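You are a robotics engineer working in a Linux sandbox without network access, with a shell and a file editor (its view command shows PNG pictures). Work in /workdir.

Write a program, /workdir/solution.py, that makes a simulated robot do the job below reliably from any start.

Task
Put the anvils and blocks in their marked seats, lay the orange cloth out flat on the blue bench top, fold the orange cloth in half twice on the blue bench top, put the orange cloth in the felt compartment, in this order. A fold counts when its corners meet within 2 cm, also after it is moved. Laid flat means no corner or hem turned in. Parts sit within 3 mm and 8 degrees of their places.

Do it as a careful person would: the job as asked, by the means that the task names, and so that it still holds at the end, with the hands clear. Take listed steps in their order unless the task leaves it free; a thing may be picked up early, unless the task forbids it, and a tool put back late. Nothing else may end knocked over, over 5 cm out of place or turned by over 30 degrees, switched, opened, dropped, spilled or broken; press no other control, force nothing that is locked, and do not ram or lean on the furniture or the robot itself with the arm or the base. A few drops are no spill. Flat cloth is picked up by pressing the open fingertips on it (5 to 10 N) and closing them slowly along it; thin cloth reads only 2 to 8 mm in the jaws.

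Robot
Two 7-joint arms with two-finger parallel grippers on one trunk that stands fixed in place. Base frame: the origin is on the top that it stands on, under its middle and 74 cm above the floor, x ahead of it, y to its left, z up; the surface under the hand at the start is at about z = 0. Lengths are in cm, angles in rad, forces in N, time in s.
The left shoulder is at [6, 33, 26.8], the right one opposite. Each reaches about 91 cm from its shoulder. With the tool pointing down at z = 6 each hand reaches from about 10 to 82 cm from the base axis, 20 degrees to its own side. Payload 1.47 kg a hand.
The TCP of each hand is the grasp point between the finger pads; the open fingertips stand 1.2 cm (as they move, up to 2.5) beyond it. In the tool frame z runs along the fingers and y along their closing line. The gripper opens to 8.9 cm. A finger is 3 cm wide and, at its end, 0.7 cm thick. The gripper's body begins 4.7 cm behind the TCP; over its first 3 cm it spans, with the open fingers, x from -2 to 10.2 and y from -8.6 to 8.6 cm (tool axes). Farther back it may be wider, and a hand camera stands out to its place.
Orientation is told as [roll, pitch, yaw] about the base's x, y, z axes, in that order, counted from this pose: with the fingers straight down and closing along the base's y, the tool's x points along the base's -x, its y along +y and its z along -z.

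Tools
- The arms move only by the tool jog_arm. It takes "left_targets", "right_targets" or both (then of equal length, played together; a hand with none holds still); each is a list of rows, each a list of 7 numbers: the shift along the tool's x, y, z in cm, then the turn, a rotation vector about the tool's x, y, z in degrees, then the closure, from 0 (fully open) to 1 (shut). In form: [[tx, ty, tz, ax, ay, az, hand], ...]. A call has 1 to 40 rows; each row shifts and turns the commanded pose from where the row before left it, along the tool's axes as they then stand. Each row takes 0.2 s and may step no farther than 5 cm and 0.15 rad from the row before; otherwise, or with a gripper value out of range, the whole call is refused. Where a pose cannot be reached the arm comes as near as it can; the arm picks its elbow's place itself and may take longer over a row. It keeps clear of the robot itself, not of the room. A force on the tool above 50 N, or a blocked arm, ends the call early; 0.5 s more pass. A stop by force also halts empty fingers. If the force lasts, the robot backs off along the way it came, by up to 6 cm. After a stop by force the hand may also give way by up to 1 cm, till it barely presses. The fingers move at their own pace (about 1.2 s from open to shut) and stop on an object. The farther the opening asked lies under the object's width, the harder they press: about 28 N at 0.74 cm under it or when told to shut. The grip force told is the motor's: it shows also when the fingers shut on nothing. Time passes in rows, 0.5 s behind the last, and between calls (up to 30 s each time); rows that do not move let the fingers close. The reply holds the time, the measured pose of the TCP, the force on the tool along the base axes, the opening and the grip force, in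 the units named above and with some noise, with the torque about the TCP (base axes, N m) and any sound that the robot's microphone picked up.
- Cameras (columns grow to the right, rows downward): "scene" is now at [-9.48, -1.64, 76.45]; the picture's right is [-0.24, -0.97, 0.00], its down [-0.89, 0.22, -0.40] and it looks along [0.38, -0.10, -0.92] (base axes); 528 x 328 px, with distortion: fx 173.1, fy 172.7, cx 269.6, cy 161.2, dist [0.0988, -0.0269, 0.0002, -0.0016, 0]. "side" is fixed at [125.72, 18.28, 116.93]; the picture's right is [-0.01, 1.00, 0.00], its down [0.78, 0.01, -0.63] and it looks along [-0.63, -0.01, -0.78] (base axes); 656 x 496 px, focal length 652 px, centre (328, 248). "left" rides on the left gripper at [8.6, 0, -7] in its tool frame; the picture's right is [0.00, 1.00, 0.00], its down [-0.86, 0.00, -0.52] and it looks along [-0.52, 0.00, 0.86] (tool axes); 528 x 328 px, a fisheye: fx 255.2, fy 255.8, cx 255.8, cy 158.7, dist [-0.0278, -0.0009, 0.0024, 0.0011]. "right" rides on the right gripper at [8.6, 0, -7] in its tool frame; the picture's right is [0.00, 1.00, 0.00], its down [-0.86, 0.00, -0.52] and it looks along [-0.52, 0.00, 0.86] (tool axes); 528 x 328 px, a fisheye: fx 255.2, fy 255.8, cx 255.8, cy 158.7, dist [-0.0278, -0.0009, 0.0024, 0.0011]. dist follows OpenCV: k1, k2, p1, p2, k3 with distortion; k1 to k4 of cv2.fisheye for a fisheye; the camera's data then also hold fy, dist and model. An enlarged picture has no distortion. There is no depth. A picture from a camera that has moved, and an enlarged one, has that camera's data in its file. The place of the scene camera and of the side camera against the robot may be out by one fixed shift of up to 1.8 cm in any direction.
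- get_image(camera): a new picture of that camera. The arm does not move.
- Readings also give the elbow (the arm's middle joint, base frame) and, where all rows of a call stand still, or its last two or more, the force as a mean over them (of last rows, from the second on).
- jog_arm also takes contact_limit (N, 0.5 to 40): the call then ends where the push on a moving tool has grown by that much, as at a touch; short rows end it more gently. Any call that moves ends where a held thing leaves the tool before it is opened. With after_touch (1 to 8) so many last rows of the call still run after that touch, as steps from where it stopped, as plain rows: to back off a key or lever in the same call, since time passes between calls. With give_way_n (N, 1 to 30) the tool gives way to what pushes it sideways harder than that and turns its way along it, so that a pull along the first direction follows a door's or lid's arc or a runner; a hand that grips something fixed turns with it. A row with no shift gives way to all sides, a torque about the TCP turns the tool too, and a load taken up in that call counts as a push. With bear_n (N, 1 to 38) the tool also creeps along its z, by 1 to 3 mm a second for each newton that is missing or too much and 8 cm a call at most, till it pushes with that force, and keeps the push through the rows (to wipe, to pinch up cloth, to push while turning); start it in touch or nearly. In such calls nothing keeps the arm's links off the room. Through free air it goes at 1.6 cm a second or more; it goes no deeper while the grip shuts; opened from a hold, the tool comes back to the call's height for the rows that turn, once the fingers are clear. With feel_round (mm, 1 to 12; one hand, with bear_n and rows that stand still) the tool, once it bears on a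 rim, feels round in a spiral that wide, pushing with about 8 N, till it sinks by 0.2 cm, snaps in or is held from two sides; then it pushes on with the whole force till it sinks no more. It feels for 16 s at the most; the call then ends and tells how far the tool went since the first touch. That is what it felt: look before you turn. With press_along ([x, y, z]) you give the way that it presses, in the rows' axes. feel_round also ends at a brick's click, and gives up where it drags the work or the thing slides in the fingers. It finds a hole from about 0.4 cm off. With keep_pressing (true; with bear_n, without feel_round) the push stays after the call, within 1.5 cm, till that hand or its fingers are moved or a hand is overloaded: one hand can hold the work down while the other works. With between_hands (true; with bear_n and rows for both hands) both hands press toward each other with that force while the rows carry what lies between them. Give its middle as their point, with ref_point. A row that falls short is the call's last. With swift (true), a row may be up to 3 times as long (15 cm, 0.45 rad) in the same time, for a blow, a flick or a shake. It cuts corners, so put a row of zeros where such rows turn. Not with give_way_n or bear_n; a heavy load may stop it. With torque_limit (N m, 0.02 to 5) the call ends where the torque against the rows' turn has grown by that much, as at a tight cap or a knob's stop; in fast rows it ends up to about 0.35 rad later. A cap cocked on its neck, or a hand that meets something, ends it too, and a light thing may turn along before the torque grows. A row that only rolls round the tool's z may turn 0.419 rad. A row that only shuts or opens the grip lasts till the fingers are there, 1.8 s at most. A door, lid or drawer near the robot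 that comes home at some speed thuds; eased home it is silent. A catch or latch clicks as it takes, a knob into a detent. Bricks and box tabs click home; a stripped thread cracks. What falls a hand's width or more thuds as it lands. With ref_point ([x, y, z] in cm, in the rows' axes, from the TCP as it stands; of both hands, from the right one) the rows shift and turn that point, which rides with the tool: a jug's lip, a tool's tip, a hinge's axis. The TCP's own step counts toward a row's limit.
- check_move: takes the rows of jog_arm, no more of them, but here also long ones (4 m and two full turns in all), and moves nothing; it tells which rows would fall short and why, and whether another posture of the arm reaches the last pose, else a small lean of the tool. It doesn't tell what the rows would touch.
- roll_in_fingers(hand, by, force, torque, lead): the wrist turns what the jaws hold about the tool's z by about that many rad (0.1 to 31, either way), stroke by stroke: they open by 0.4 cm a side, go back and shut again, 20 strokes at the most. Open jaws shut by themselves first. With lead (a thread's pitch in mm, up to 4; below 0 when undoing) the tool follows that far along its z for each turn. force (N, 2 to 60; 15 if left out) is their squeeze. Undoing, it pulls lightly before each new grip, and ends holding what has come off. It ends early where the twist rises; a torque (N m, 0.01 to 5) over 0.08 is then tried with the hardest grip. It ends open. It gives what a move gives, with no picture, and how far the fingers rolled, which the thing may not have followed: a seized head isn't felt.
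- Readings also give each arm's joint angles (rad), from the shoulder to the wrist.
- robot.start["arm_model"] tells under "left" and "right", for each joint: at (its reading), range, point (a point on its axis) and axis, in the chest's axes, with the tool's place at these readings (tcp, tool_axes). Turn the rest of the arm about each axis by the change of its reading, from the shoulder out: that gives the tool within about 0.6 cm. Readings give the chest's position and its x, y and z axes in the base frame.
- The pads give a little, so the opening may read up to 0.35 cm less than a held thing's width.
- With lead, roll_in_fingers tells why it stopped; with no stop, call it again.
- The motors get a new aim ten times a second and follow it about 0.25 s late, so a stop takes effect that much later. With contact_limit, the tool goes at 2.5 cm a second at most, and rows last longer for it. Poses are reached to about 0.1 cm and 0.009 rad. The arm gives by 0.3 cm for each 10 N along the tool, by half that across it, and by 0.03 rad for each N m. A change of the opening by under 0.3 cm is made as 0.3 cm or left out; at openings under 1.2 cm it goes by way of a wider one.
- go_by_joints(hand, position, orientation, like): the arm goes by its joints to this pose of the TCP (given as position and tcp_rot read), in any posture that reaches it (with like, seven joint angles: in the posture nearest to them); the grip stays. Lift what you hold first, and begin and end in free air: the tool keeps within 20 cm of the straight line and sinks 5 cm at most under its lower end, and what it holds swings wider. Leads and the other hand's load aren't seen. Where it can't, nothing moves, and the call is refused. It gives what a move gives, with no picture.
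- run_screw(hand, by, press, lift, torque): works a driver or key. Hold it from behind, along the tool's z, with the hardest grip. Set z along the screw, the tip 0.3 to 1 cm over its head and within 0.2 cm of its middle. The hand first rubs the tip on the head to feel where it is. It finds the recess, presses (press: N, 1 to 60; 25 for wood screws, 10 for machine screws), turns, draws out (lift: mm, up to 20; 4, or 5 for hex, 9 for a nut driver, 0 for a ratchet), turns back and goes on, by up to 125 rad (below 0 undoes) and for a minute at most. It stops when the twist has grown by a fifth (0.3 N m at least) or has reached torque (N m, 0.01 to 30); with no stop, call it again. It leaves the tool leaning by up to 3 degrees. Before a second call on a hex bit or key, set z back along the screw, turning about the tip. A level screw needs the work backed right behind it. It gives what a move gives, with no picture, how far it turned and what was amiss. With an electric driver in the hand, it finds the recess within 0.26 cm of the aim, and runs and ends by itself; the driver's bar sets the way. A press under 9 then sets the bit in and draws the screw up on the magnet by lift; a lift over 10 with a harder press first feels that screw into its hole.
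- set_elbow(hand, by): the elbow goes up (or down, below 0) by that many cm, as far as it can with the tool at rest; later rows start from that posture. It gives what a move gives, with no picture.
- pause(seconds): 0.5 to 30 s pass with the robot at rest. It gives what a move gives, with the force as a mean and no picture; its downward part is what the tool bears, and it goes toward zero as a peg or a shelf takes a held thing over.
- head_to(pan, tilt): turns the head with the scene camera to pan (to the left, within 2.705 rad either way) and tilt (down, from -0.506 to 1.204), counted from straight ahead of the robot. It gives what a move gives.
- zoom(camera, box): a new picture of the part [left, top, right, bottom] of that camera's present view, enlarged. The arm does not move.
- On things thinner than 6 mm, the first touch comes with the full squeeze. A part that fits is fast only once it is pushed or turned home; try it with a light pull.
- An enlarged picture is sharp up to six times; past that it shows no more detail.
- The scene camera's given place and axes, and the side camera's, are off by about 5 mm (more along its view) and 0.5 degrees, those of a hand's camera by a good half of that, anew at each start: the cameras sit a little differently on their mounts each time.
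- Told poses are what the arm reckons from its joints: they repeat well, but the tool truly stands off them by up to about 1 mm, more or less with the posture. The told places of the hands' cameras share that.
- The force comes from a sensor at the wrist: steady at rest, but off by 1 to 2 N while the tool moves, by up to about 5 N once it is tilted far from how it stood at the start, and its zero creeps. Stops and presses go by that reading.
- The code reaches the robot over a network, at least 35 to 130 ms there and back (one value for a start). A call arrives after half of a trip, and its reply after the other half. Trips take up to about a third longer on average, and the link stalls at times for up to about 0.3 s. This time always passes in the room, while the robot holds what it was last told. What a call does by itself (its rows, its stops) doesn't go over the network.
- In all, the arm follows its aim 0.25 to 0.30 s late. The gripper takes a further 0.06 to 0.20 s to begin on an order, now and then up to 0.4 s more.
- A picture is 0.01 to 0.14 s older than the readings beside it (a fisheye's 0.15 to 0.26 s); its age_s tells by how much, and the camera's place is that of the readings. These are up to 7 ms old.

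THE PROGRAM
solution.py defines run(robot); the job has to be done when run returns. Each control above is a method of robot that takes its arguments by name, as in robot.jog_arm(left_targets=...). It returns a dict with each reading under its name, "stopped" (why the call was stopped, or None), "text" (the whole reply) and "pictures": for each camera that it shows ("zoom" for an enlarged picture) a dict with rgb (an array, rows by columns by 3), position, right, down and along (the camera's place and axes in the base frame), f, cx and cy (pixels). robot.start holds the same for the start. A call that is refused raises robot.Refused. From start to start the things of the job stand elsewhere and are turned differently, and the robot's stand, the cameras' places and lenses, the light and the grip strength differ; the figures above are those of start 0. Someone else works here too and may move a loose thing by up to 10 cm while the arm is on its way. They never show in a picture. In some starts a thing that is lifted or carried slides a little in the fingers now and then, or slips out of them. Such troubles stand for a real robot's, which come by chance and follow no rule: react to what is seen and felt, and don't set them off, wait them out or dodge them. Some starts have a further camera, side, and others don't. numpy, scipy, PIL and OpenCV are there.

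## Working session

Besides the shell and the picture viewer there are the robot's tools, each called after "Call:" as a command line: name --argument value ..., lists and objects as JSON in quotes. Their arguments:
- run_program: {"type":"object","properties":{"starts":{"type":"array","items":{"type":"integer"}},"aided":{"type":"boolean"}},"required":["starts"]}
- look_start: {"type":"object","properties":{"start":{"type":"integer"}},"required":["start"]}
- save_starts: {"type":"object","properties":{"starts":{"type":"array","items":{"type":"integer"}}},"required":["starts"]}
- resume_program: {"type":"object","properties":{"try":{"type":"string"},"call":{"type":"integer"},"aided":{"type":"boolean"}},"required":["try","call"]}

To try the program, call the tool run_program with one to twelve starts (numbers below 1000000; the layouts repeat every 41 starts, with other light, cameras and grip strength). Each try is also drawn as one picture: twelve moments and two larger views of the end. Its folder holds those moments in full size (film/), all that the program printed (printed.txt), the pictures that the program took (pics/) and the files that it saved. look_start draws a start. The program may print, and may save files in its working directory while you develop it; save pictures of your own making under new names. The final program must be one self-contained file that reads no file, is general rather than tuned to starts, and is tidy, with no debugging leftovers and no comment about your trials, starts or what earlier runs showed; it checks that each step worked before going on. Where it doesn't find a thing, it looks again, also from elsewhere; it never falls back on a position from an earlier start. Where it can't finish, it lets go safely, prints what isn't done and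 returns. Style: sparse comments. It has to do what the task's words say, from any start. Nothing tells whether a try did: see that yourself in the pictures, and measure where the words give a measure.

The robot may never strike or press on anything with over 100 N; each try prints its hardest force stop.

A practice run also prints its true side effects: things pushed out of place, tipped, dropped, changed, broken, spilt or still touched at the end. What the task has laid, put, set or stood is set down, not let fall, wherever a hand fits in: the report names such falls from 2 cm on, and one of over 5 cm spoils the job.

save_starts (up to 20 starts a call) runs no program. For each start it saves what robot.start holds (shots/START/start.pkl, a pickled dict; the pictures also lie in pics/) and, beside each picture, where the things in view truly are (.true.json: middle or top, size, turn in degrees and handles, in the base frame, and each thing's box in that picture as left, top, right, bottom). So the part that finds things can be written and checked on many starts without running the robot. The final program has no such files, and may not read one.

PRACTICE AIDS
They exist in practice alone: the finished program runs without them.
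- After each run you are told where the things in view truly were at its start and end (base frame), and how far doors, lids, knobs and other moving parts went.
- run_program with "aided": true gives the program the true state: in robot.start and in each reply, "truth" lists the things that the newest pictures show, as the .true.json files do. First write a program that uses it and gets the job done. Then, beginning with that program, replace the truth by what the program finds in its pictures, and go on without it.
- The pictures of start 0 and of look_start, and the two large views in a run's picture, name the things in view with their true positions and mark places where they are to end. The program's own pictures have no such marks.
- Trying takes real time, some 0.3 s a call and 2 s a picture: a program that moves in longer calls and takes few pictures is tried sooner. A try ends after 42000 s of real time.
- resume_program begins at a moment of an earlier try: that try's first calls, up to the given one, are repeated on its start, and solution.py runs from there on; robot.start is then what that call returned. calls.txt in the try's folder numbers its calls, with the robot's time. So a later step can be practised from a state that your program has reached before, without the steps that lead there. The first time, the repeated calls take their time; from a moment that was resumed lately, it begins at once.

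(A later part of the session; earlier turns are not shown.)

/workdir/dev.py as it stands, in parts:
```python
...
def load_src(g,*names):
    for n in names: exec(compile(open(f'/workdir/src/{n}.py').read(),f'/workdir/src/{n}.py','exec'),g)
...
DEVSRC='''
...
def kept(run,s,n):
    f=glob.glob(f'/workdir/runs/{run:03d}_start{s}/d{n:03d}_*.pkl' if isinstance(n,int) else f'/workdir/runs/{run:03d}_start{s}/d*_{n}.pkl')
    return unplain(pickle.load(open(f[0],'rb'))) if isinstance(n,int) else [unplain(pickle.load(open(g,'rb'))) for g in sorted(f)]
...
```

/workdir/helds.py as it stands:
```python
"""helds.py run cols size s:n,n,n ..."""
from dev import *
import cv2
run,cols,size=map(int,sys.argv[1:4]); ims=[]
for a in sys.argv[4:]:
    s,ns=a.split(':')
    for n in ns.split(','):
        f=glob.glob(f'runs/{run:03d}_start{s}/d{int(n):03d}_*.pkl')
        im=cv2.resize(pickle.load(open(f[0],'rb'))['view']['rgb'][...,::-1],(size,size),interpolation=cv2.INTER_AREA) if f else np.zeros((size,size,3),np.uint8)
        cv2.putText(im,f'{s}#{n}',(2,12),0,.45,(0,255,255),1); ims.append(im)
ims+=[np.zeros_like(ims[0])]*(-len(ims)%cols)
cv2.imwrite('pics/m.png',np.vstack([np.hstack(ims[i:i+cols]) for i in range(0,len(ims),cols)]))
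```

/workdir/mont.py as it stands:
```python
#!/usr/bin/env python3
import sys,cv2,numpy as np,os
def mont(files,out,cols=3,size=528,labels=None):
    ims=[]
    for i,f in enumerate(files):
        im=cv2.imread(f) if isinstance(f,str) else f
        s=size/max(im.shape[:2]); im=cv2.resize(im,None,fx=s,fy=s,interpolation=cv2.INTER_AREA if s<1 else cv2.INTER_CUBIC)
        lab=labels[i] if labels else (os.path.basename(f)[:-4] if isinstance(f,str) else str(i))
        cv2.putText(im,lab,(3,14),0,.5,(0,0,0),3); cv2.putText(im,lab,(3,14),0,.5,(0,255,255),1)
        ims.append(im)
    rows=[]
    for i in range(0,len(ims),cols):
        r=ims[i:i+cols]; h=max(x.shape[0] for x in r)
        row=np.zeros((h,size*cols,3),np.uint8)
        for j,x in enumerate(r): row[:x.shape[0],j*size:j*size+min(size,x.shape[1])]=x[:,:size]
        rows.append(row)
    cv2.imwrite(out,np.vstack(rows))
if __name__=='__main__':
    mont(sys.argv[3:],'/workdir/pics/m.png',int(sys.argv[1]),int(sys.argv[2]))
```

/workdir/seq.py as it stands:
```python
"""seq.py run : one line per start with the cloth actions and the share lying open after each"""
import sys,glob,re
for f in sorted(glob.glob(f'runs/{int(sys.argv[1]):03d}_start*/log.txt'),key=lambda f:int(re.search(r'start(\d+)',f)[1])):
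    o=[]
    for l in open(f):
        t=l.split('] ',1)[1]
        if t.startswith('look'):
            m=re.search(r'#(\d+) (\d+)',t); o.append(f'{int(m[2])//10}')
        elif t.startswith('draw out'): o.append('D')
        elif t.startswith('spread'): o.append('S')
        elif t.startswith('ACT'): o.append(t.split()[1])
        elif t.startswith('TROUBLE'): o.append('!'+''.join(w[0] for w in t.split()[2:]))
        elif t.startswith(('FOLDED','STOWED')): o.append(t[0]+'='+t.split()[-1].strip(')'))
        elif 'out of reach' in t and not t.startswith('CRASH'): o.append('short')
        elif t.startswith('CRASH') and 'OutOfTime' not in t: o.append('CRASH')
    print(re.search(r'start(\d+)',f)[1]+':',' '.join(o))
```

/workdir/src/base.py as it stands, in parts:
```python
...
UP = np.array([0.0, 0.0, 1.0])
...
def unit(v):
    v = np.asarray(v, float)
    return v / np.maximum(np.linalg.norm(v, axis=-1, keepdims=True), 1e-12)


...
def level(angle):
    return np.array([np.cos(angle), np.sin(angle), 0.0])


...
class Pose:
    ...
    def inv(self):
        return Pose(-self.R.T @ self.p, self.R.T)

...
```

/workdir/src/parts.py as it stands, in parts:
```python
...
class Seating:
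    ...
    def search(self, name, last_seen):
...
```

View /workdir/pics/m.png

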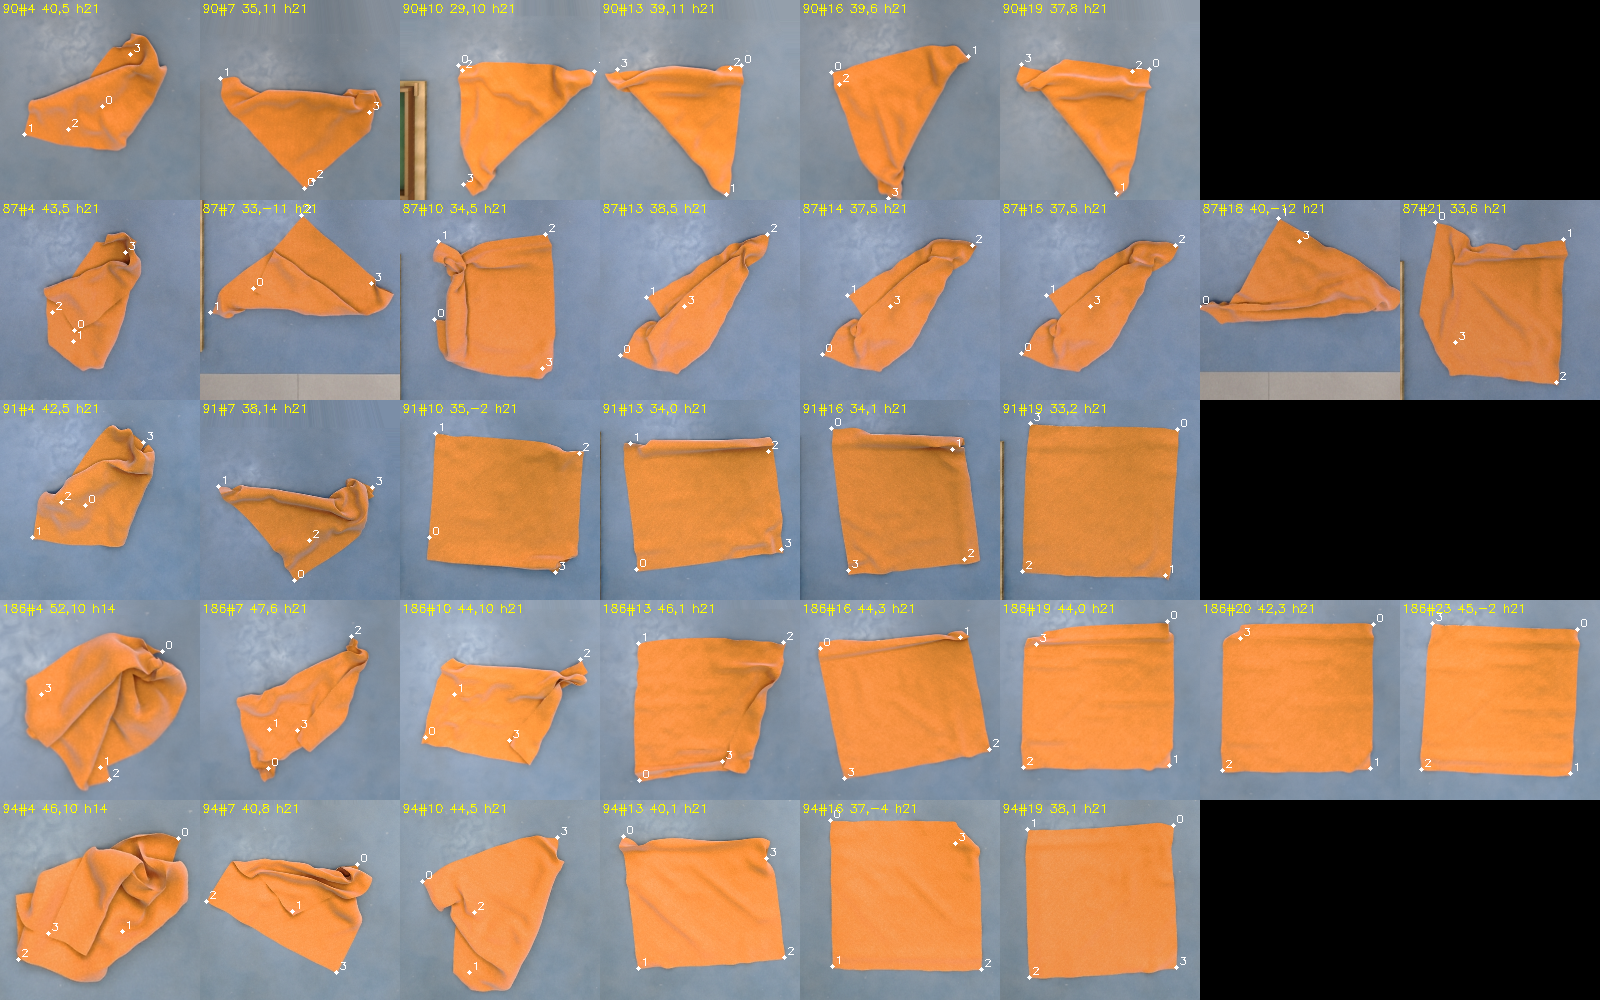

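```bash
cd /workdir; for r in 25 31 33 35; do python seq.py $r; echo; done; for s in 91 186 94; do grep "ACT\|pinched\|tightened\|TROUBLE" runs/036_start$s/log.txt | sed 's/np.float64//g' | cut -c1-70 | tail -12; echo; done
```

```text
3: 21 D 29 D !fdnctc 28 D 51 R- 87 H+ 93 He 96 f1 47 F=0.9 f2 23 F=20.24 !cldnle 23 D 38 R- 39 D 28 R+
4: 25 D 31 D 40 R- 62 R+ 71 R+ 75 H- 93 f1 49 F=4.49 f2 !cfewnls 27 D 27 D 39 R-
5: 22 D 37 R+e 46 D 35 R- 52 R+ 94 He 97 He 96 He 91 He 97 He 97 He 97 He 96 D
6: 21 D 32 R+ 94 f1 46 F=1.57 f2 22 F=14.87 st 24 F=16.97 S=16.97 DONE 27 D 43 R- 43 R+ 49 R- 93 He 95 He 97 f1
7: 23 D 35 R+ 39 R- 42 R+ 40 D 32 R- 27 R+ 33 D 27 R- 32 R+ 38 R-
8: 21 D 31 R- 47 R+ 57 R- 74 He 94 He 98 He 97 He 97 He 97 He 97 He 97 D
9: 20 D 42 R- 50 R+ 66 D 49 R- 61 R+ 78 He 78 H- !fdnctc 75 H- 93 He 93 He 92 He 95 He
10: 20 D 35 R+ 35 D !cdnsitf 17 D 31 R- 67 R+e 97 f1 48 F=1.73 f2 21 F=6.99 st 22 F=8.2 S=8.2 DONE 24 D 47 R+e
11: 18 D 35 R- 72 R+ 87 H+ 88 He 91 He !fdngdttb 94 He 98 f1 48 F=0.81 f2 !cdnsitf 31 D 42 R- 50 R+
12: 22 D 39 R- 63 R+ 74 He 73 He !fdnctc 71 R- 93 f1 !fdnctc 94 f1 !fdnctc 94 He 95 f1 !fdnctc 95 f1 re re !cdnsitf 33 D 54 R+ 75 H- 94 He
13: 22 D 43 R- 92 He !fdnctc 94 He 97 f1 !fdnctc 97 f1 !fdnctc 96 He 94 f1 !fdnctc 95 He 96 He 94 He 97 He 97 He 98 He
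22: 22 D 32 R+ !cdnsitf 35 R+ 42 R- 40 R+ 84 H- 93 He 91 He 96 He !cdnsitf 89 He 85 He 82 He

14: 29 D 44 R+ 86 He 83 He 92 He 98 f1 49 F=1.53 f2 50 F=1.45 24 F=2.37 st 25 F=2.04
16: 25 D 35 D !fdnctc 36 D 33 R+e 38 R- 59 R+e 97 f1 48 F=2.12 f2 48 F=2.16 23 F=6.45 !cldnle 22 D
17: 23 D 28 R+ !fdnctc 28 R+ !fdnctc 29 R+ !fdnctc 28 R+ 36 D 40 R- 48 D 34 R- 53 R+ 90 i
18: 22 D 38 R+ 51 R+ 68 R+ 89 H- 92 i 94 He 90 i 94 He 97 i 98 He 97 i 98 He
19: 19 D 43 R- 71 R+ 82 He 65 R- 89 He 91 i i 95 He 89 i 86 He 93 i 93 D
20: 25 D 43 R- 86 He 98 f1 49 F=4.62 f2 49 F=4.52 24 F=7.52 st 25 F=7.55 27 F=7.43 S=7.43 DONE 29 D 36 R-
21: 22 D 27 D 33 R- 47 R+ 87 H- 88 He 91 i 94 He 96 f1 49 F=0.86 f2 49 F=0.93
22: 22 D 38 R+ 58 R- 84 He 94 f1 47 F=1.42 f2 47 F=1.36 48 F=1.28 !rhdngttbe 47 R- 96 f1 re re re !cfewnls 69 72 R+e
23: 24 D 30 R+ 67 R+ 83 He 93 He 98 f1 49 F=1.3 f2 49 F=1.26 24 F=3.21 st
24: 20 D 35 R- 67 R+ 43 R- 65 R+e 96 f1 48 F=0.93 f2 48 F=0.88 22 F=4.34 !cldnle 22 D
26: 24 D 38 R- 45 R+e !fdnctc 45 R+e 92 i 96 f1 49 F=1.36 f2 49 F=1.27 24 F=1.79 st 25 F=1.79
27: 22 D 41 R- 41 R+ 83 H- 96 He 97 f1 48 F=0.65 f2 48 F=0.67 24 F=3.36 st 25 F=3.04

6: 21 D 29 R+ 42 R+ 76 He 97 f1 49 F=1.26 f2 49 F=1.14 25 F=2.28 st 25 F=2.06 26 F=1.83 S=1.83 DONE 28 D 43 R+ !fdnctc 46 R+
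13: 22 D 25 D 64 R+e 95 i 95 f1 49 F=0.71 f2 49 F=0.73 24 F=2.04 st 24 F=2.02 25 F=1.55 S=1.55 DONE 27 D 44 R- 57 R+
20: 25 D 38 D 37 R- 72 R+ 92 i i 95 f1 49 F=1.35 f2 49 F=1.31 24 F=2.28 st 25 F=2.25 25 F=2.62 S=2.62 DONE 27 D 40 R-
22: 22 D 57 R+ 63 R+e 92 He 98 f1 49 F=1.14 f2 49 F=1.14 50 F=0.9 25 F=1.5 st 25 F=1.4 short short !cdngttf 25 D 60 R-
47: 21 D 35 R+ 95 95 H- 94 i 26 D 34 R+ 72 R- 92 He 96 i 95 f1 49 F=1.4 f2 49 F=1.42 25 F=1.03 st
54: 22 D 28 R+ 37 R- 61 R+e 97 f1 49 F=0.86 f2 49 F=0.77 24 F=2.02 st 24 F=2.0 24 F=1.62 S=1.62 DONE 26 D
61: 25 D 38 R- 64 R+e 97 f1 49 F=1.14 f2 49 F=1.03 25 F=1.32 st 25 F=1.33 short !cdngttf 18 D 53 R- 58 R+ 80 He
63: 22 D 29 D 30 R- 32 R+ 59 R- 86 He 95 f1 50 F=0.87 f2 50 F=0.95 24 F=2.2 st 25 F=2.31 short short !cdngttf 25 D
88: 21 D 36 R- 57 R+ 83 H- 93 He 87 He 96 f1 49 F=1.59 f2 49 F=1.54 25 F=2.15 st 25 F=1.89
95: 22 D 29 D 36 R- 54 R+ 81 H- 91 i i 92 He 96 f1 49 F=2.88 f2 49 F=2.41 re 25 F=2.97 st 25 F=2.86
102: 25 D 35 R+ 36 R- 70 R+e 96 f1 49 F=1.01 f2 49 F=1.11 re re re short !cfewnls 31 R- 46 R- 92 He 97 f1
104: 23 D 29 R+ 32 D 37 R+ 57 R+ 72 R- 63 R+e 77 He 93 i 95 f1 49 F=0.73 f2 49 F=0.41

4: 25 D 35 R- 60 R+ 78 He 82 He 78 He 77 He 97 f1 49 F=1.18 f2 49 F=1.05 !dnm 24 D 26 D 29 D CRASH
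41: 18 D 36 R+ 40 R- 84 He 94 i 94 f1 !dnm 49 R- 93 i 96 He 95 i 97 f1 49 F=1.03 f2 49 F=1.02 24 F=1.96 st 25 F=1.98 !dnm CRASH
42: 22 D 40 R- 52 R+ 74 He 72 R- 95 f1 49 F=0.88 f2 49 F=0.87 !dnm 26 D 40 D 40 R- 46 R+e 53 R- 55 R+ CRASH
43: !fdngrtfa !sbdnsitf 21 D 24 D 32 D 60 R+ !cdnsitf 57 R- 89 He 96 f1 46 F=1.0 f2 46 F=0.86 re re re short !cfewnls 42 R+ 46 R- 95 f1 CRASH
44: short !fdngrtsb 21 D 30 D 47 R- 45 R+ !cdnsitf 31 D 38 R+ 70 R+e 95 i 95 f1 short short !cdnsitf 72 R- short short !cdnsitf short 25 D 25 R+ 24 R- 41 R+e 43 R- CRASH
46: 21 D 36 R+ !fdnctc 37 R- 49 R+ 57 D 45 R+ 51 R- 82 He 90 He 92 He 94 He 97 f1 49 F=1.21 f2 49 F=1.14 24 F=1.58 st 25 F=1.58 CRASH
48: !fdngrtbb !fdngrtbb 23 D 32 R- 65 R+e 96 f1 48 F=0.71 f2 48 F=0.64 25 F=1.35 st 25 F=1.31 !dnm 27 D 36 R+ 34 R- 77 He CRASH
50: !fdngrtbb 21 D 34 R- !fdnctc 35 R+ 37 R- 46 R+ 74 He short short !cdnsitf 71 R+ short short !cdnsitf short 50 D 32 R+ 53 R- 66 R+e 96 i 96 f1 !dnm 45 R+e 50 R- CRASH
52: 19 D 35 R- 57 R+e 94 i 96 f1 !dnm 49 R- 45 R+ 47 R- 42 R+ 62 R- 82 He 98 f1 49 F=1.37 f2 49 F=1.33 49 F=1.02 CRASH
53: !fainpitf 22 D 29 R+ 66 R+ 72 R+ 86 He short short !cdnsitf 84 He 89 He 95 95 H- 95 f1 49 F=1.44 f2 49 F=1.42 24 F=1.5 st 25 F=1.53 CRASH
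56: 18 D 21 D 49 R+ 40 R- 58 R+ 88 He 90 He 91 He 97 f1 44 F=0.92 f2 44 F=0.9 45 F=1.42 !dnm 25 D 68 R- CRASH
145: 22 D 43 R- 44 R+ 58 R- 63 R+e 96 f1 49 F=0.99 f2 49 F=1.03 24 F=1.62 st 24 F=2.03 25 F=1.79 S=1.79 DONE

[146 2401] ACT: He 1.21 83.18 27.88
[156 2566] pinched: [0.19, 0.19] [0.01, 0.01]
[174 2973] ACT: He 0.55 185.84 23.10
[184 3160] pinched: [0.24, 0.24] [0.01, 0.0]
[190 3315] tightened: True 23.25 {'left': (([-1.1, -1.7, -0.1]), 0.24)
[205 3582] ACT: He 2.71 186.78 26.61
[214 3739] pinched: [0.19, 0.19] [0.01, 0.0]
[220 3892] tightened: False 27.76 {'left': (([-0.7, -0.9, -0.1]), 0.19
[235 4175] ACT: f1
[246 4334] pinched: [0.19, 0.19] [0.0, 0.01]
[251 4430] tightened: False 27.65 {'left': (([-1.9, -1.9,  0. ]), 0.19
[277 4864] ACT: i [47.52 -5.13  0.22]

[164 2827] tightened: True 20.38 {'left': (([-0.5, -0.3, -0.2]), 0.2),
[177 3062] ACT: He 0.29 179.67 24.54
[187 3235] pinched: [0.16, 0.2] [0.01, 0.01]
[193 3380] tightened: False 27.39 {'left': (([-2.3, -2.7, -0.3]), 0.16
[208 3659] ACT: He 1.80 190.92 24.85
[218 3849] pinched: [0.2, 0.2] [0.01, 0.0]
[224 4030] tightened: True 25.98 {'left': (([-1.6, -1.2, -0.5]), 0.2),
[240 4333] ACT: i [28.51 14.61  0.  ]
[252 4440] ACT: H- 0.09 -89.35 27.12
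[262 4605] pinched: [0.2, 0.2] [0.01, 0.01]
[267 4734] tightened: False 27.74 {'left': (([-0.6, -0.3, -0.4]), 0.2)
[281 4960] ACT: f1

[122 1965] pinched: [0.19] [0.0]
[142 2347] ACT: R+e 2.59 {'left': (0.7314705011521445), 'right': (0.64
[154 2543] pinched: [0.91, 0.19] [0.0, 0.0]
[159 2692] tightened: False 27.63 {'left': (([-1.6, -2. ,  0. ]), 0.24
[174 2980] ACT: H- 0.66 -86.16 27.10
[184 3165] pinched: [0.19, 0.19] [0.0, 0.0]
[189 3288] tightened: False 27.71 {'left': (([-1.4, -1.7,  0.1]), 0.19
[202 3537] ACT: He 2.41 180.56 27.37
[211 3663] pinched: [0.17, 0.19] [0.01, 0.0]
[231 4080] ACT: f1
[241 4236] pinched: [0.19, 0.19] [0.01, 0.0]
[251 4494] ACT: re
```

```bash
cd /workdir; cat t19.py | head -30; python t19.py 036
```

```text
"""true inset of the outer finger at the fold-1 pinch against the tail that results"""
from dev import *
import re,ast
load_src(globals(),'base','shapes'); exec(DEVSRC)
R=[]
for f in sorted(glob.glob('runs/03[1-9]_start*/log.txt')):
    run,s=map(int,re.search(r'(\d+)_start(\d+)',f).groups())
    if sys.argv[1:] and run!=int(sys.argv[1]): continue
    L=[l.split('] ',1)[-1] for l in open(f).read().split('\n')]
    T=lambda r:np.array(ast.literal_eval(re.search(r'\((\[\[.*?\]\]), ',r)[1]))
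    for i,t in enumerate(L):
        if not t.startswith('ACT: f1'): continue
        try:
            k=max(k for k in range(i) if L[k].startswith('look')); d=kept(run,s,int(re.search(r'#(\d+)',L[k])[1])); case=d['case']
            c=next(k for k in range(i,len(L)) if L[k].startswith('corner')); e=next(k for k in range(i,len(L)) if L[k].startswith(('FOLDED','GATE')))
        except Exception as x: continue
        if sum(l.startswith('closed') for l in L[i:c])>1 or any(l.startswith('TROUBLE') for l in L[i:c]): continue
        C=T(L[k]); C2=T(L[c]); j=next(k for k in range(i,len(L)) if L[k].startswith('jog'))
        P=case.inv()([ast.literal_eval(x) for x in re.findall(r'\((\[.*?\])\)',L[j])[:2]])
        out=np.cross(unit((P[0]-P[1])*[1,1,0]),UP); out*=-np.sign(out[1])
        g=float(next(l for l in L[i:c] if l.startswith('closed')).split()[1])
        Ce=T(next(l for l in L[e::-1] if '([[' in l))
        for h,p in zip('LR',P):
            n=np.argmin(norm(C-p)); o=np.argsort(norm(Ce-Ce[n]))[1]
            R.append(((C[n]-p)@out-g/2,abs((C[n]-p)@np.cross(UP,out)),12-C2[n,2],*(Ce[n]-Ce[o]),g,f'{run}:{s}{h}'))
for r in sorted(R): print(' '.join('%5.2f'%x for x in r[:-1]),r[-1])
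 0.23  1.01  1.40  1.00  2.70  0.50  4.10 36:129R
 0.78  1.29  1.20  0.90  1.70  0.60  4.10 36:86L
 0.81  1.42  1.40  1.70 -1.40  0.20  4.10 36:86R
 0.85  1.87  1.50  0.90  1.40  0.00  4.10 36:85L
 0.87  1.07  0.70  1.10  1.50  1.10  4.10 36:91L
 0.93  1.69  1.40  1.30  1.10 -0.10  4.10 36:93L
 1.01  2.09  2.40  3.10 -1.70  0.20  4.10 36:136R
 1.04  1.61  1.60  0.80 -0.50  0.00  4.10 36:85R
 1.08  1.76  1.30  0.60  1.60  0.30  4.10 36:89L
 1.12  1.73  1.20  0.80  0.80  0.00  4.10 36:129L
 1.16  1.69  1.60  1.30 -0.70 -0.20  4.10 36:89R
 1.26  1.72  1.50  1.80 -0.90  0.00  4.10 36:143R
 1.26  1.90  1.10  1.10  1.00  0.00  4.10 36:143L
 1.28  1.77  1.60  1.60 -1.10  0.10  4.10 36:136R
 1.29  2.04  1.50  0.90 -1.60  0.00  4.10 36:91R
 1.30  1.80  1.70  1.30  1.40  0.00  4.10 36:136L
 1.33  1.49  2.90  1.00  4.90  0.10  4.10 36:136L
 1.49  2.01  1.30  1.10 -0.40  0.00  4.10 36:93R
```

View /workdir/pics/m.png

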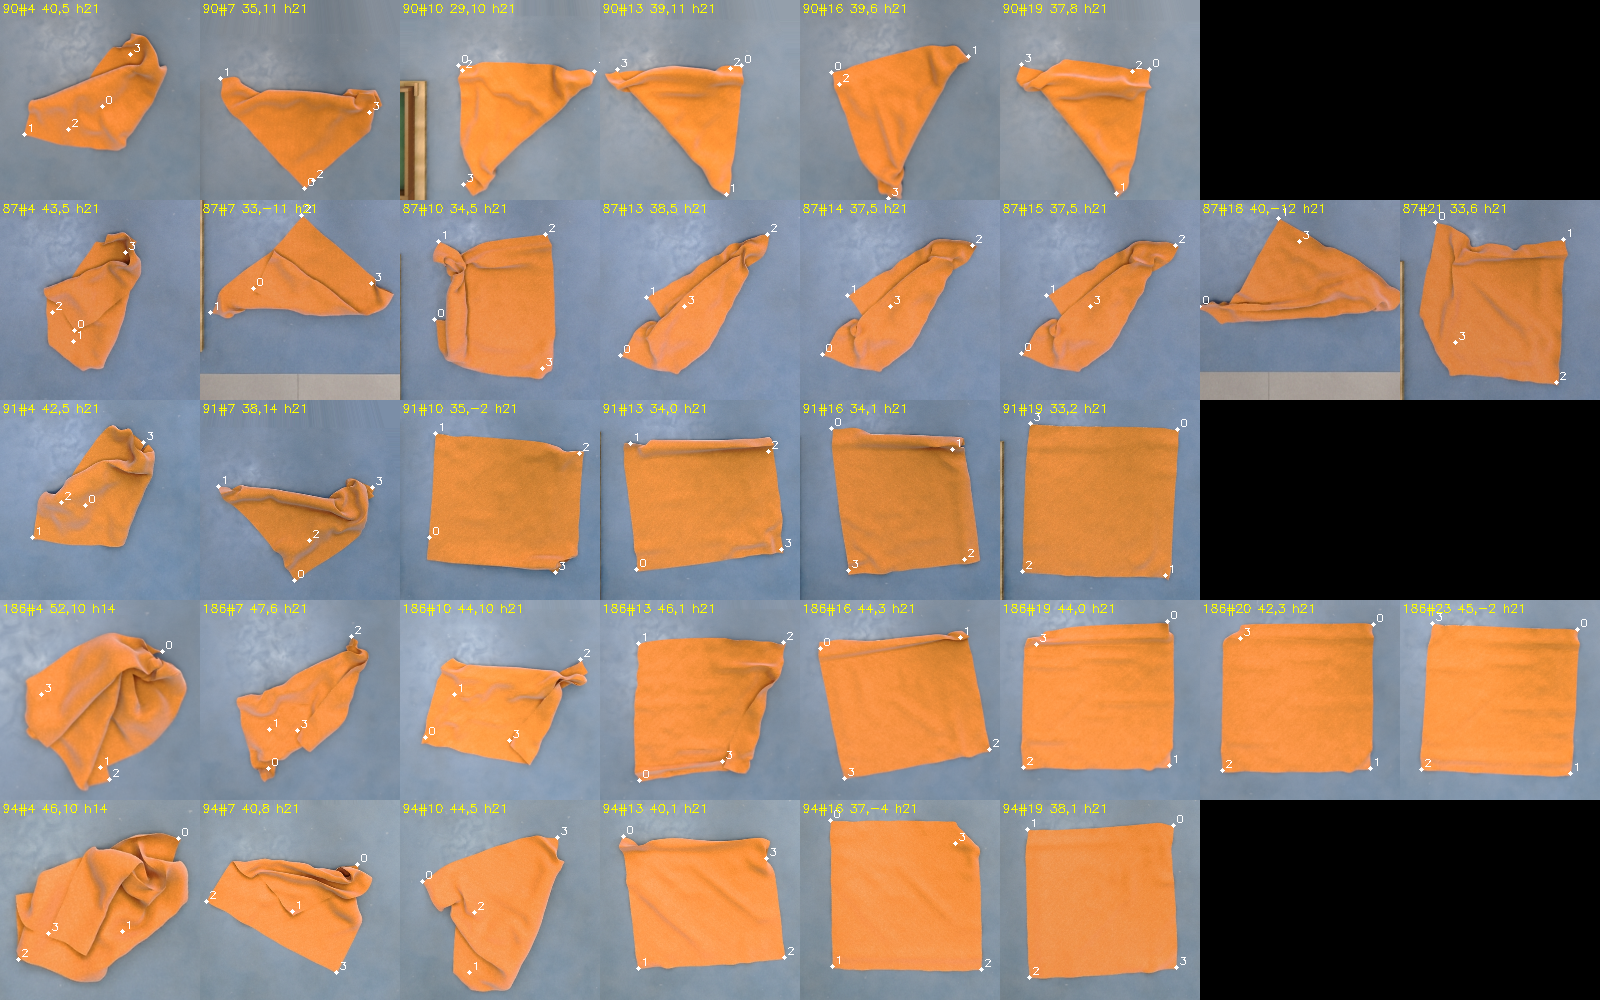

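```bash
cd /workdir; python helds.py 36 6 260 136:25,26,27,30,31,32 94:19,20,21,24,25,28 129:16,17,18,21,23,25
```

```text
(no output)
```

View /workdir/pics/m.png

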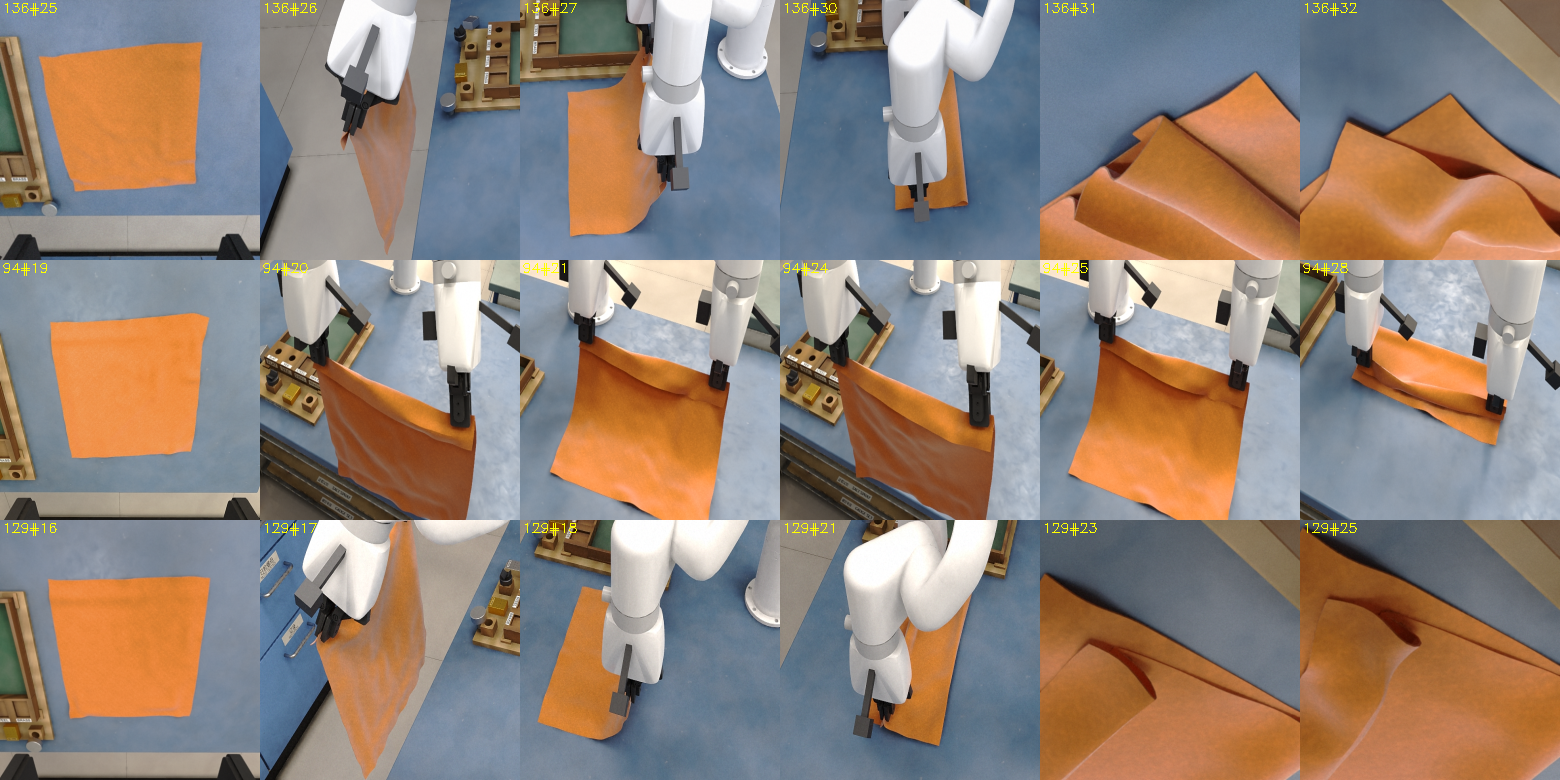

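```bash
cd /workdir; cat > t24.py <<'E'
"""hem estimates at the fold-1 pinch against the true corner"""
from dev import *
import re,ast
load_src(globals(),'base','shapes','vision','survey','cloth'); exec(DEVSRC)
R=[]
for f in sorted(glob.glob('runs/03[1-9]_start*/log.txt')):
    run,s=map(int,re.search(r'(\d+)_start(\d+)',f).groups())
    L=[l.split('] ',1)[-1] for l in open(f).read().split('\n')]
    T=lambda r:np.array(ast.literal_eval(re.search(r'\((\[\[.*?\]\]), ',r)[1]))
    for i,t in enumerate(L):
        if not t.startswith('ACT: f1'): continue
        k=max(k for k in range(i) if L[k].startswith('look')); d=kept(run,s,int(re.search(r'#(\d+)',L[k])[1])); case=d['case']
        C=T(L[k]); P=case.inv()(d['outline']); o=np.argsort(C@level(np.radians(100)))[:2]
        for a,b in (o,o[::-1]):
            e=unit((C[b]-C[a])*[1,1,0]); n=np.cross(e,UP); n*=-np.sign(n[1])
            x,y=(P-C[a])@e,(P-C[a])@n; m=y>-1.5
            g=lambda lo,hi:y[m&(x>lo)&(x<hi)]
            R.append((C[a,2],g(.5,3).max(),np.median(g(.5,3)),np.median(g(2,5)),np.median(g(3,9)),np.median(g(3,28)),f'{run}:{s}'))
for r in sorted(R)[-22:]: print(' '.join('%5.2f'%x for x in r[:-1]),r[-1])
A=np.array([r[:-1] for r in R]); print(len(A),A.mean(0),A.std(0)); B=A[A[:,0]<.25]; print(len(B),B.mean(0),B.std(0),B.min(0),B.max(0))
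E
python t24.py; python t19.py | awk '{print $1,$3,$7,$8}' | tr '\n' ';'
```

```text
 0.90  0.17  0.06 -0.05 -0.03  0.08 33:20
 0.90  0.33  0.06 -0.08  0.49  0.57 35:46
 0.90  0.39  0.30  0.27  0.19  0.33 36:86
 0.90  0.61  0.59  0.55  0.50  0.66 35:48
 1.00 -0.13 -0.23 -0.02  0.01  0.01 36:136
 1.00  0.34  0.15 -0.04  0.17  0.27 35:53
 1.00  0.41  0.15 -0.32  0.24  0.13 33:6
 1.00  0.49  0.48  0.24  0.31  0.39 35:50
 1.00  0.51  0.48  0.15  0.05  0.64 33:47
 1.00  0.56  0.39  0.49  0.30  0.28 35:4
 1.10  0.28  0.23  0.23  0.14  0.18 33:13
 1.10  0.58  0.51 -0.19 -0.05  0.14 35:43
 1.10  0.59  0.55  0.43  0.43  0.51 31:16
 1.20  0.21  0.01  0.06  0.18  0.26 35:56
 1.20  0.31  0.29  0.24  0.17  0.25 31:26
 1.20  1.00  0.61  0.90  0.96  0.52 33:88
 1.40  0.32  0.19  0.21  0.30  0.34 36:91
 1.60  0.68  0.43  0.37  0.40  0.39 35:50
 1.60  1.04  0.75  0.53  0.52  0.56 35:41
 1.90  1.01  0.90  0.55  0.29  0.29 35:52
 2.10  0.97  0.84  0.42  0.31  0.31 36:129
 2.30  1.33  1.14  0.82  0.90  0.78 31:20
100 [0.424 0.247 0.117 0.167 0.227 0.293] [0.495 0.31  0.291 0.261 0.231 0.198]
59 [ 0.115  0.118 -0.006  0.111  0.18   0.256] [0.036 0.235 0.217 0.239 0.205 0.192] [ 0.1   -0.555 -0.58  -0.514 -0.337 -0.273] [0.2   0.776 0.752 0.779 0.731 0.784]
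-0.58 -1.20 4.30 31:20L;-0.33 -0.20 4.30 35:52R;-0.29 0.10 4.30 35:41R;0.07 0.30 4.30 35:48R;0.14 0.50 4.30 35:50L;0.16 1.30 4.30 35:46R;0.18 1.40 4.30 35:48L;0.23 1.40 4.30 31:27L;0.23 1.40 4.10 36:129R;0.25 0.00 4.30 33:88L;0.28 1.10 4.30 33:6L;0.28 0.80 4.30 33:47L;0.29 1.10 4.30 35:4R;0.29 1.40 4.30 31:21L;0.33 1.20 4.30 33:47R;0.34 1.00 4.30 31:16R;0.35 1.40 4.30 33:54L;0.39 1.60 4.30 35:50R;0.39 1.20 4.30 33:104R;0.39 1.50 4.30 35:42R;0.42 1.20 4.30 31:27R;0.42 1.50 4.30 35:42L;0.44 1.50 4.30 35:56R;0.46 1.50 4.30 31:16L;0.47 1.30 4.30 33:13L;0.49 1.00 4.30 33:22L;0.52 1.70 4.30 31:23R;0.52 1.40 4.30 35:53L;0.52 1.40 4.30 33:102L;0.53 1.20 4.30 31:24R;0.53 2.20 4.30 35:46L;0.57 1.00 4.30 35:56L;0.58 0.70 4.30 33:20L;0.60 1.60 4.30 31:14L;0.61 1.30 4.30 35:4L;0.63 1.30 4.30 33:63R;0.64 1.70 4.30 35:52L;0.65 -0.40 4.30 31:26R;0.72 1.60 4.30 33:61R;0.72 1.40 4.30 33:95R;0.72 0.90 4.30 31:21R;0.73 1.40 4.30 31:22R;0.74 2.00 4.30 31:14R;0.75 0.90 4.30 35:41L;0.75 1.50 4.30 33:95L;0.76 1.40 4.30 33:61L;0.78 1.20 4.10 36:86L;0.81 1.10 4.30 31:23L;0.81 1.40 4.10 36:86R;0.81 1.50 4.30 35:53R;0.82 0.90 4.30 31:20R;0.82 1.20 4.30 31:24L;0.84 1.40 4.30 35:43L;0.85 1.70 4.30 33:13R;0.85 1.50 4.10 36:85L;0.87 0.70 4.10 36:91L;0.87 1.60 4.30 31:22L;0.88 1.70 4.30 35:41R;0.93 1.40 4.10 36:93L;0.93 1.10 4.30 33:88R;0.94 1.50 4.30 31:26L;0.95 1.50 4.30 33:54R;0.96 1.20 4.30 33:20R;0.96 1.60 4.30 33:102R;0.98 1.50 4.30 33:104L;0.99 1.60 4.30 35:43R;1.01 2.40 4.10 36:136R;1.04 1.60 4.10 36:85R;1.05 1.30 4.30 33:6R;1.07 1.50 4.30 33:63L;1.08 1.30 4.10 36:89L;1.09 1.60 4.30 35:41L;1.10 1.60 4.30 33:22R;1.12 1.20 4.10 36:129L;1.16 1.60 4.10 36:89R;1.26 1.50 4.10 36:143R;1.26 1.10 4.10 36:143L;1.28 1.60 4.10 36:136R;1.29 1.50 4.10 36:91R;1.30 1.70 4.10 36:136L;1.33 2.90 4.10 36:136L;1.45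 1.30 4.30 35:145L;1.45 1.50 4.30 35:145R;1.49 1.30 4.10 36:93R;
```

```bash
cd /workdir; python - <<'E'
import re
L=open('runs/036_start93/log.txt').read().split('\n')
p=(0,0); o=[]
for l in L:
    m=re.match(r'\[(\d+) (\d+)\] (\w+):? ?(\S*)',l)
    if not m: continue
    t=(int(m[1]),int(m[2]))
    if t[0]<100: p=t; continue
    if m[3]=='jog': o.append(f'{t[0]-p[0]}/{t[1]-p[1]}')
    elif m[3]=='ACT': o.append('\n'+m[4]+f'@{t[0]}')
    elif m[3]!='no': o.append(m[3][:5]+(f'({t[1]-p[1]})' if t[1]-p[1]>3 else ''))
    p=t
print(' '.join(o))
E
```

```text
3/135 close 2/66 pinch 3/111 peek(5) 3/67 tight 4/151 peek(5) 1/42 4/72 3/21 look 
R+@122 6/62 down 3/80 close 1/36 pinch 4/91 peek 1/33 tight 4/107 peek 2/41 3/68 4/23 look 
H-@150 6/51 down 3/69 close 1/32 pinch 4/90 peek 0/21 tight 5/122 peek 2/50 down 3/59 4/18 look 
f1@178 6/53 down 3/67 close 1/50 pinch 4/86 peek 6/131 peek(4) corne(4) corne(9) squar 3/68 peek(5) 2/40 down 3/70 5/30 front(4) front GATE 7/36 look FOLDE 
f2@218 5/47 down 4/104 slid 2/20 2/17 look FOLDE steps edge 8/43 4/19 waiti 4/47 down 2/46 slid 2/26 hand(5) 3/74 clasp hand(4) 2/48 4/105 down 2/84 close 2/37 pinch 4/115 peek(4) 4/120 peek corne(4) corne(12) squar 5/119 peek 1/59 down 2/53 peek 2/78 CRASH
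```

```bash
cd /workdir; cat t18.py; cat ed.py; python t18.py '03[356]' 4
```

```text
from dev import *
load_src(globals(),"base","shapes","vision","survey","cloth"); exec(DEVSRC)
load_src(globals(),'spread','fold')
def debug(*a): pass
ims=[];rows=[]
for g in sorted(sum([glob.glob(f'runs/{int(r):03d}_start*/d*_front.pkl') for r in sys.argv[1].split(',')],[])):
    run,s,n=int(g[5:8]),int(g.split('start')[1].split('/')[0]),int(g.split('/d')[-1][:3])
    d=kept(run,s,n); v=d['view']; T=np.array([t for t in d['truth'] if t['name']=='orange cloth'][0]['own_corners'])
    T=T[norm(T-d['corner'])<9]
    if len(sys.argv)>2 and str(len(T)) not in sys.argv[2]: continue
    t0=time.time(); DBG={}
    P=layer_corners(v,d['corner'],d['inward'],CASE.placed(d['case']))[:len(T) or 2]; DBG['sc']=np.arange(9)/100
    T=T if len(T) else d['corner'][None]
    err=norm(T[:,None]-T).max(); est=norm(P[:,None]-P).max() if len(P) else -1
    TP=v.on_level(v.project(T),d['corner'][2]+.3); app=norm(TP[:,None]-TP).max()
    rows.append((err,app,est,len(P),len(T),s,n))
    im=v.rgb[::-1,::-1,::-1].copy()
    for q in v.project(T): cv2.circle(im,tuple(np.int32(527-q).tolist()),4,(255,255,255),-1)
    for q,sc in zip(v.project(P),DBG['sc']):
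        cv2.circle(im,tuple(np.int32(527-q).tolist()),10,(0,255,0),2); cv2.putText(im,'%d'%(sc*100),tuple(np.int32(527-q+[-10,32]).tolist()),0,.7,(0,255,0),2)
    im=cv2.resize(im[64:464,14:514],(300,240),interpolation=cv2.INTER_AREA)
    cv2.putText(im,f'{s}#{n} true {err:.2f} est {est:.2f}',(1,12),0,.45,(0,0,0),1)
    if len(sys.argv)>3: im=np.vstack([im,cv2.resize(np.uint8(np.clip(DBG['edge'],0,1)*255),(300,300))[...,None].repeat(3,2)])
    ims.append(im)
print(time.time()-t0)
print('; '.join('%.2f %.2f %.2f %d/%d %d#%d'%r for r in sorted(rows)))
ims+=[np.zeros_like(ims[0])]*(-len(ims)%6)
cv2.imwrite('pics/m.png',np.vstack([np.hstack(ims[i:i+6]) for i in range(0,len(ims),6)]))
def edit(f,*pairs):
    s=open(f).read()
    for old,new in pairs:
        if isinstance(old,tuple):
            a=s.index(old[0]); old=s[a:s.index(old[1],a)] if old[1] else s[a:]
        assert s.count(old)==1,(old,s.count(old))
        s=s.replace(old,new)
    open(f,'w').write(s)Traceback (most recent call last):
  File "/workdir/t18.py", line 6, in <module>
    for g in sorted(sum([glob.glob(f'runs/{int(r):03d}_start*/d*_front.pkl') for r in sys.argv[1].split(',')],[])):
                                           ~~~^^^
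ValueError: invalid literal for int() with base 10: '03[356]'
```

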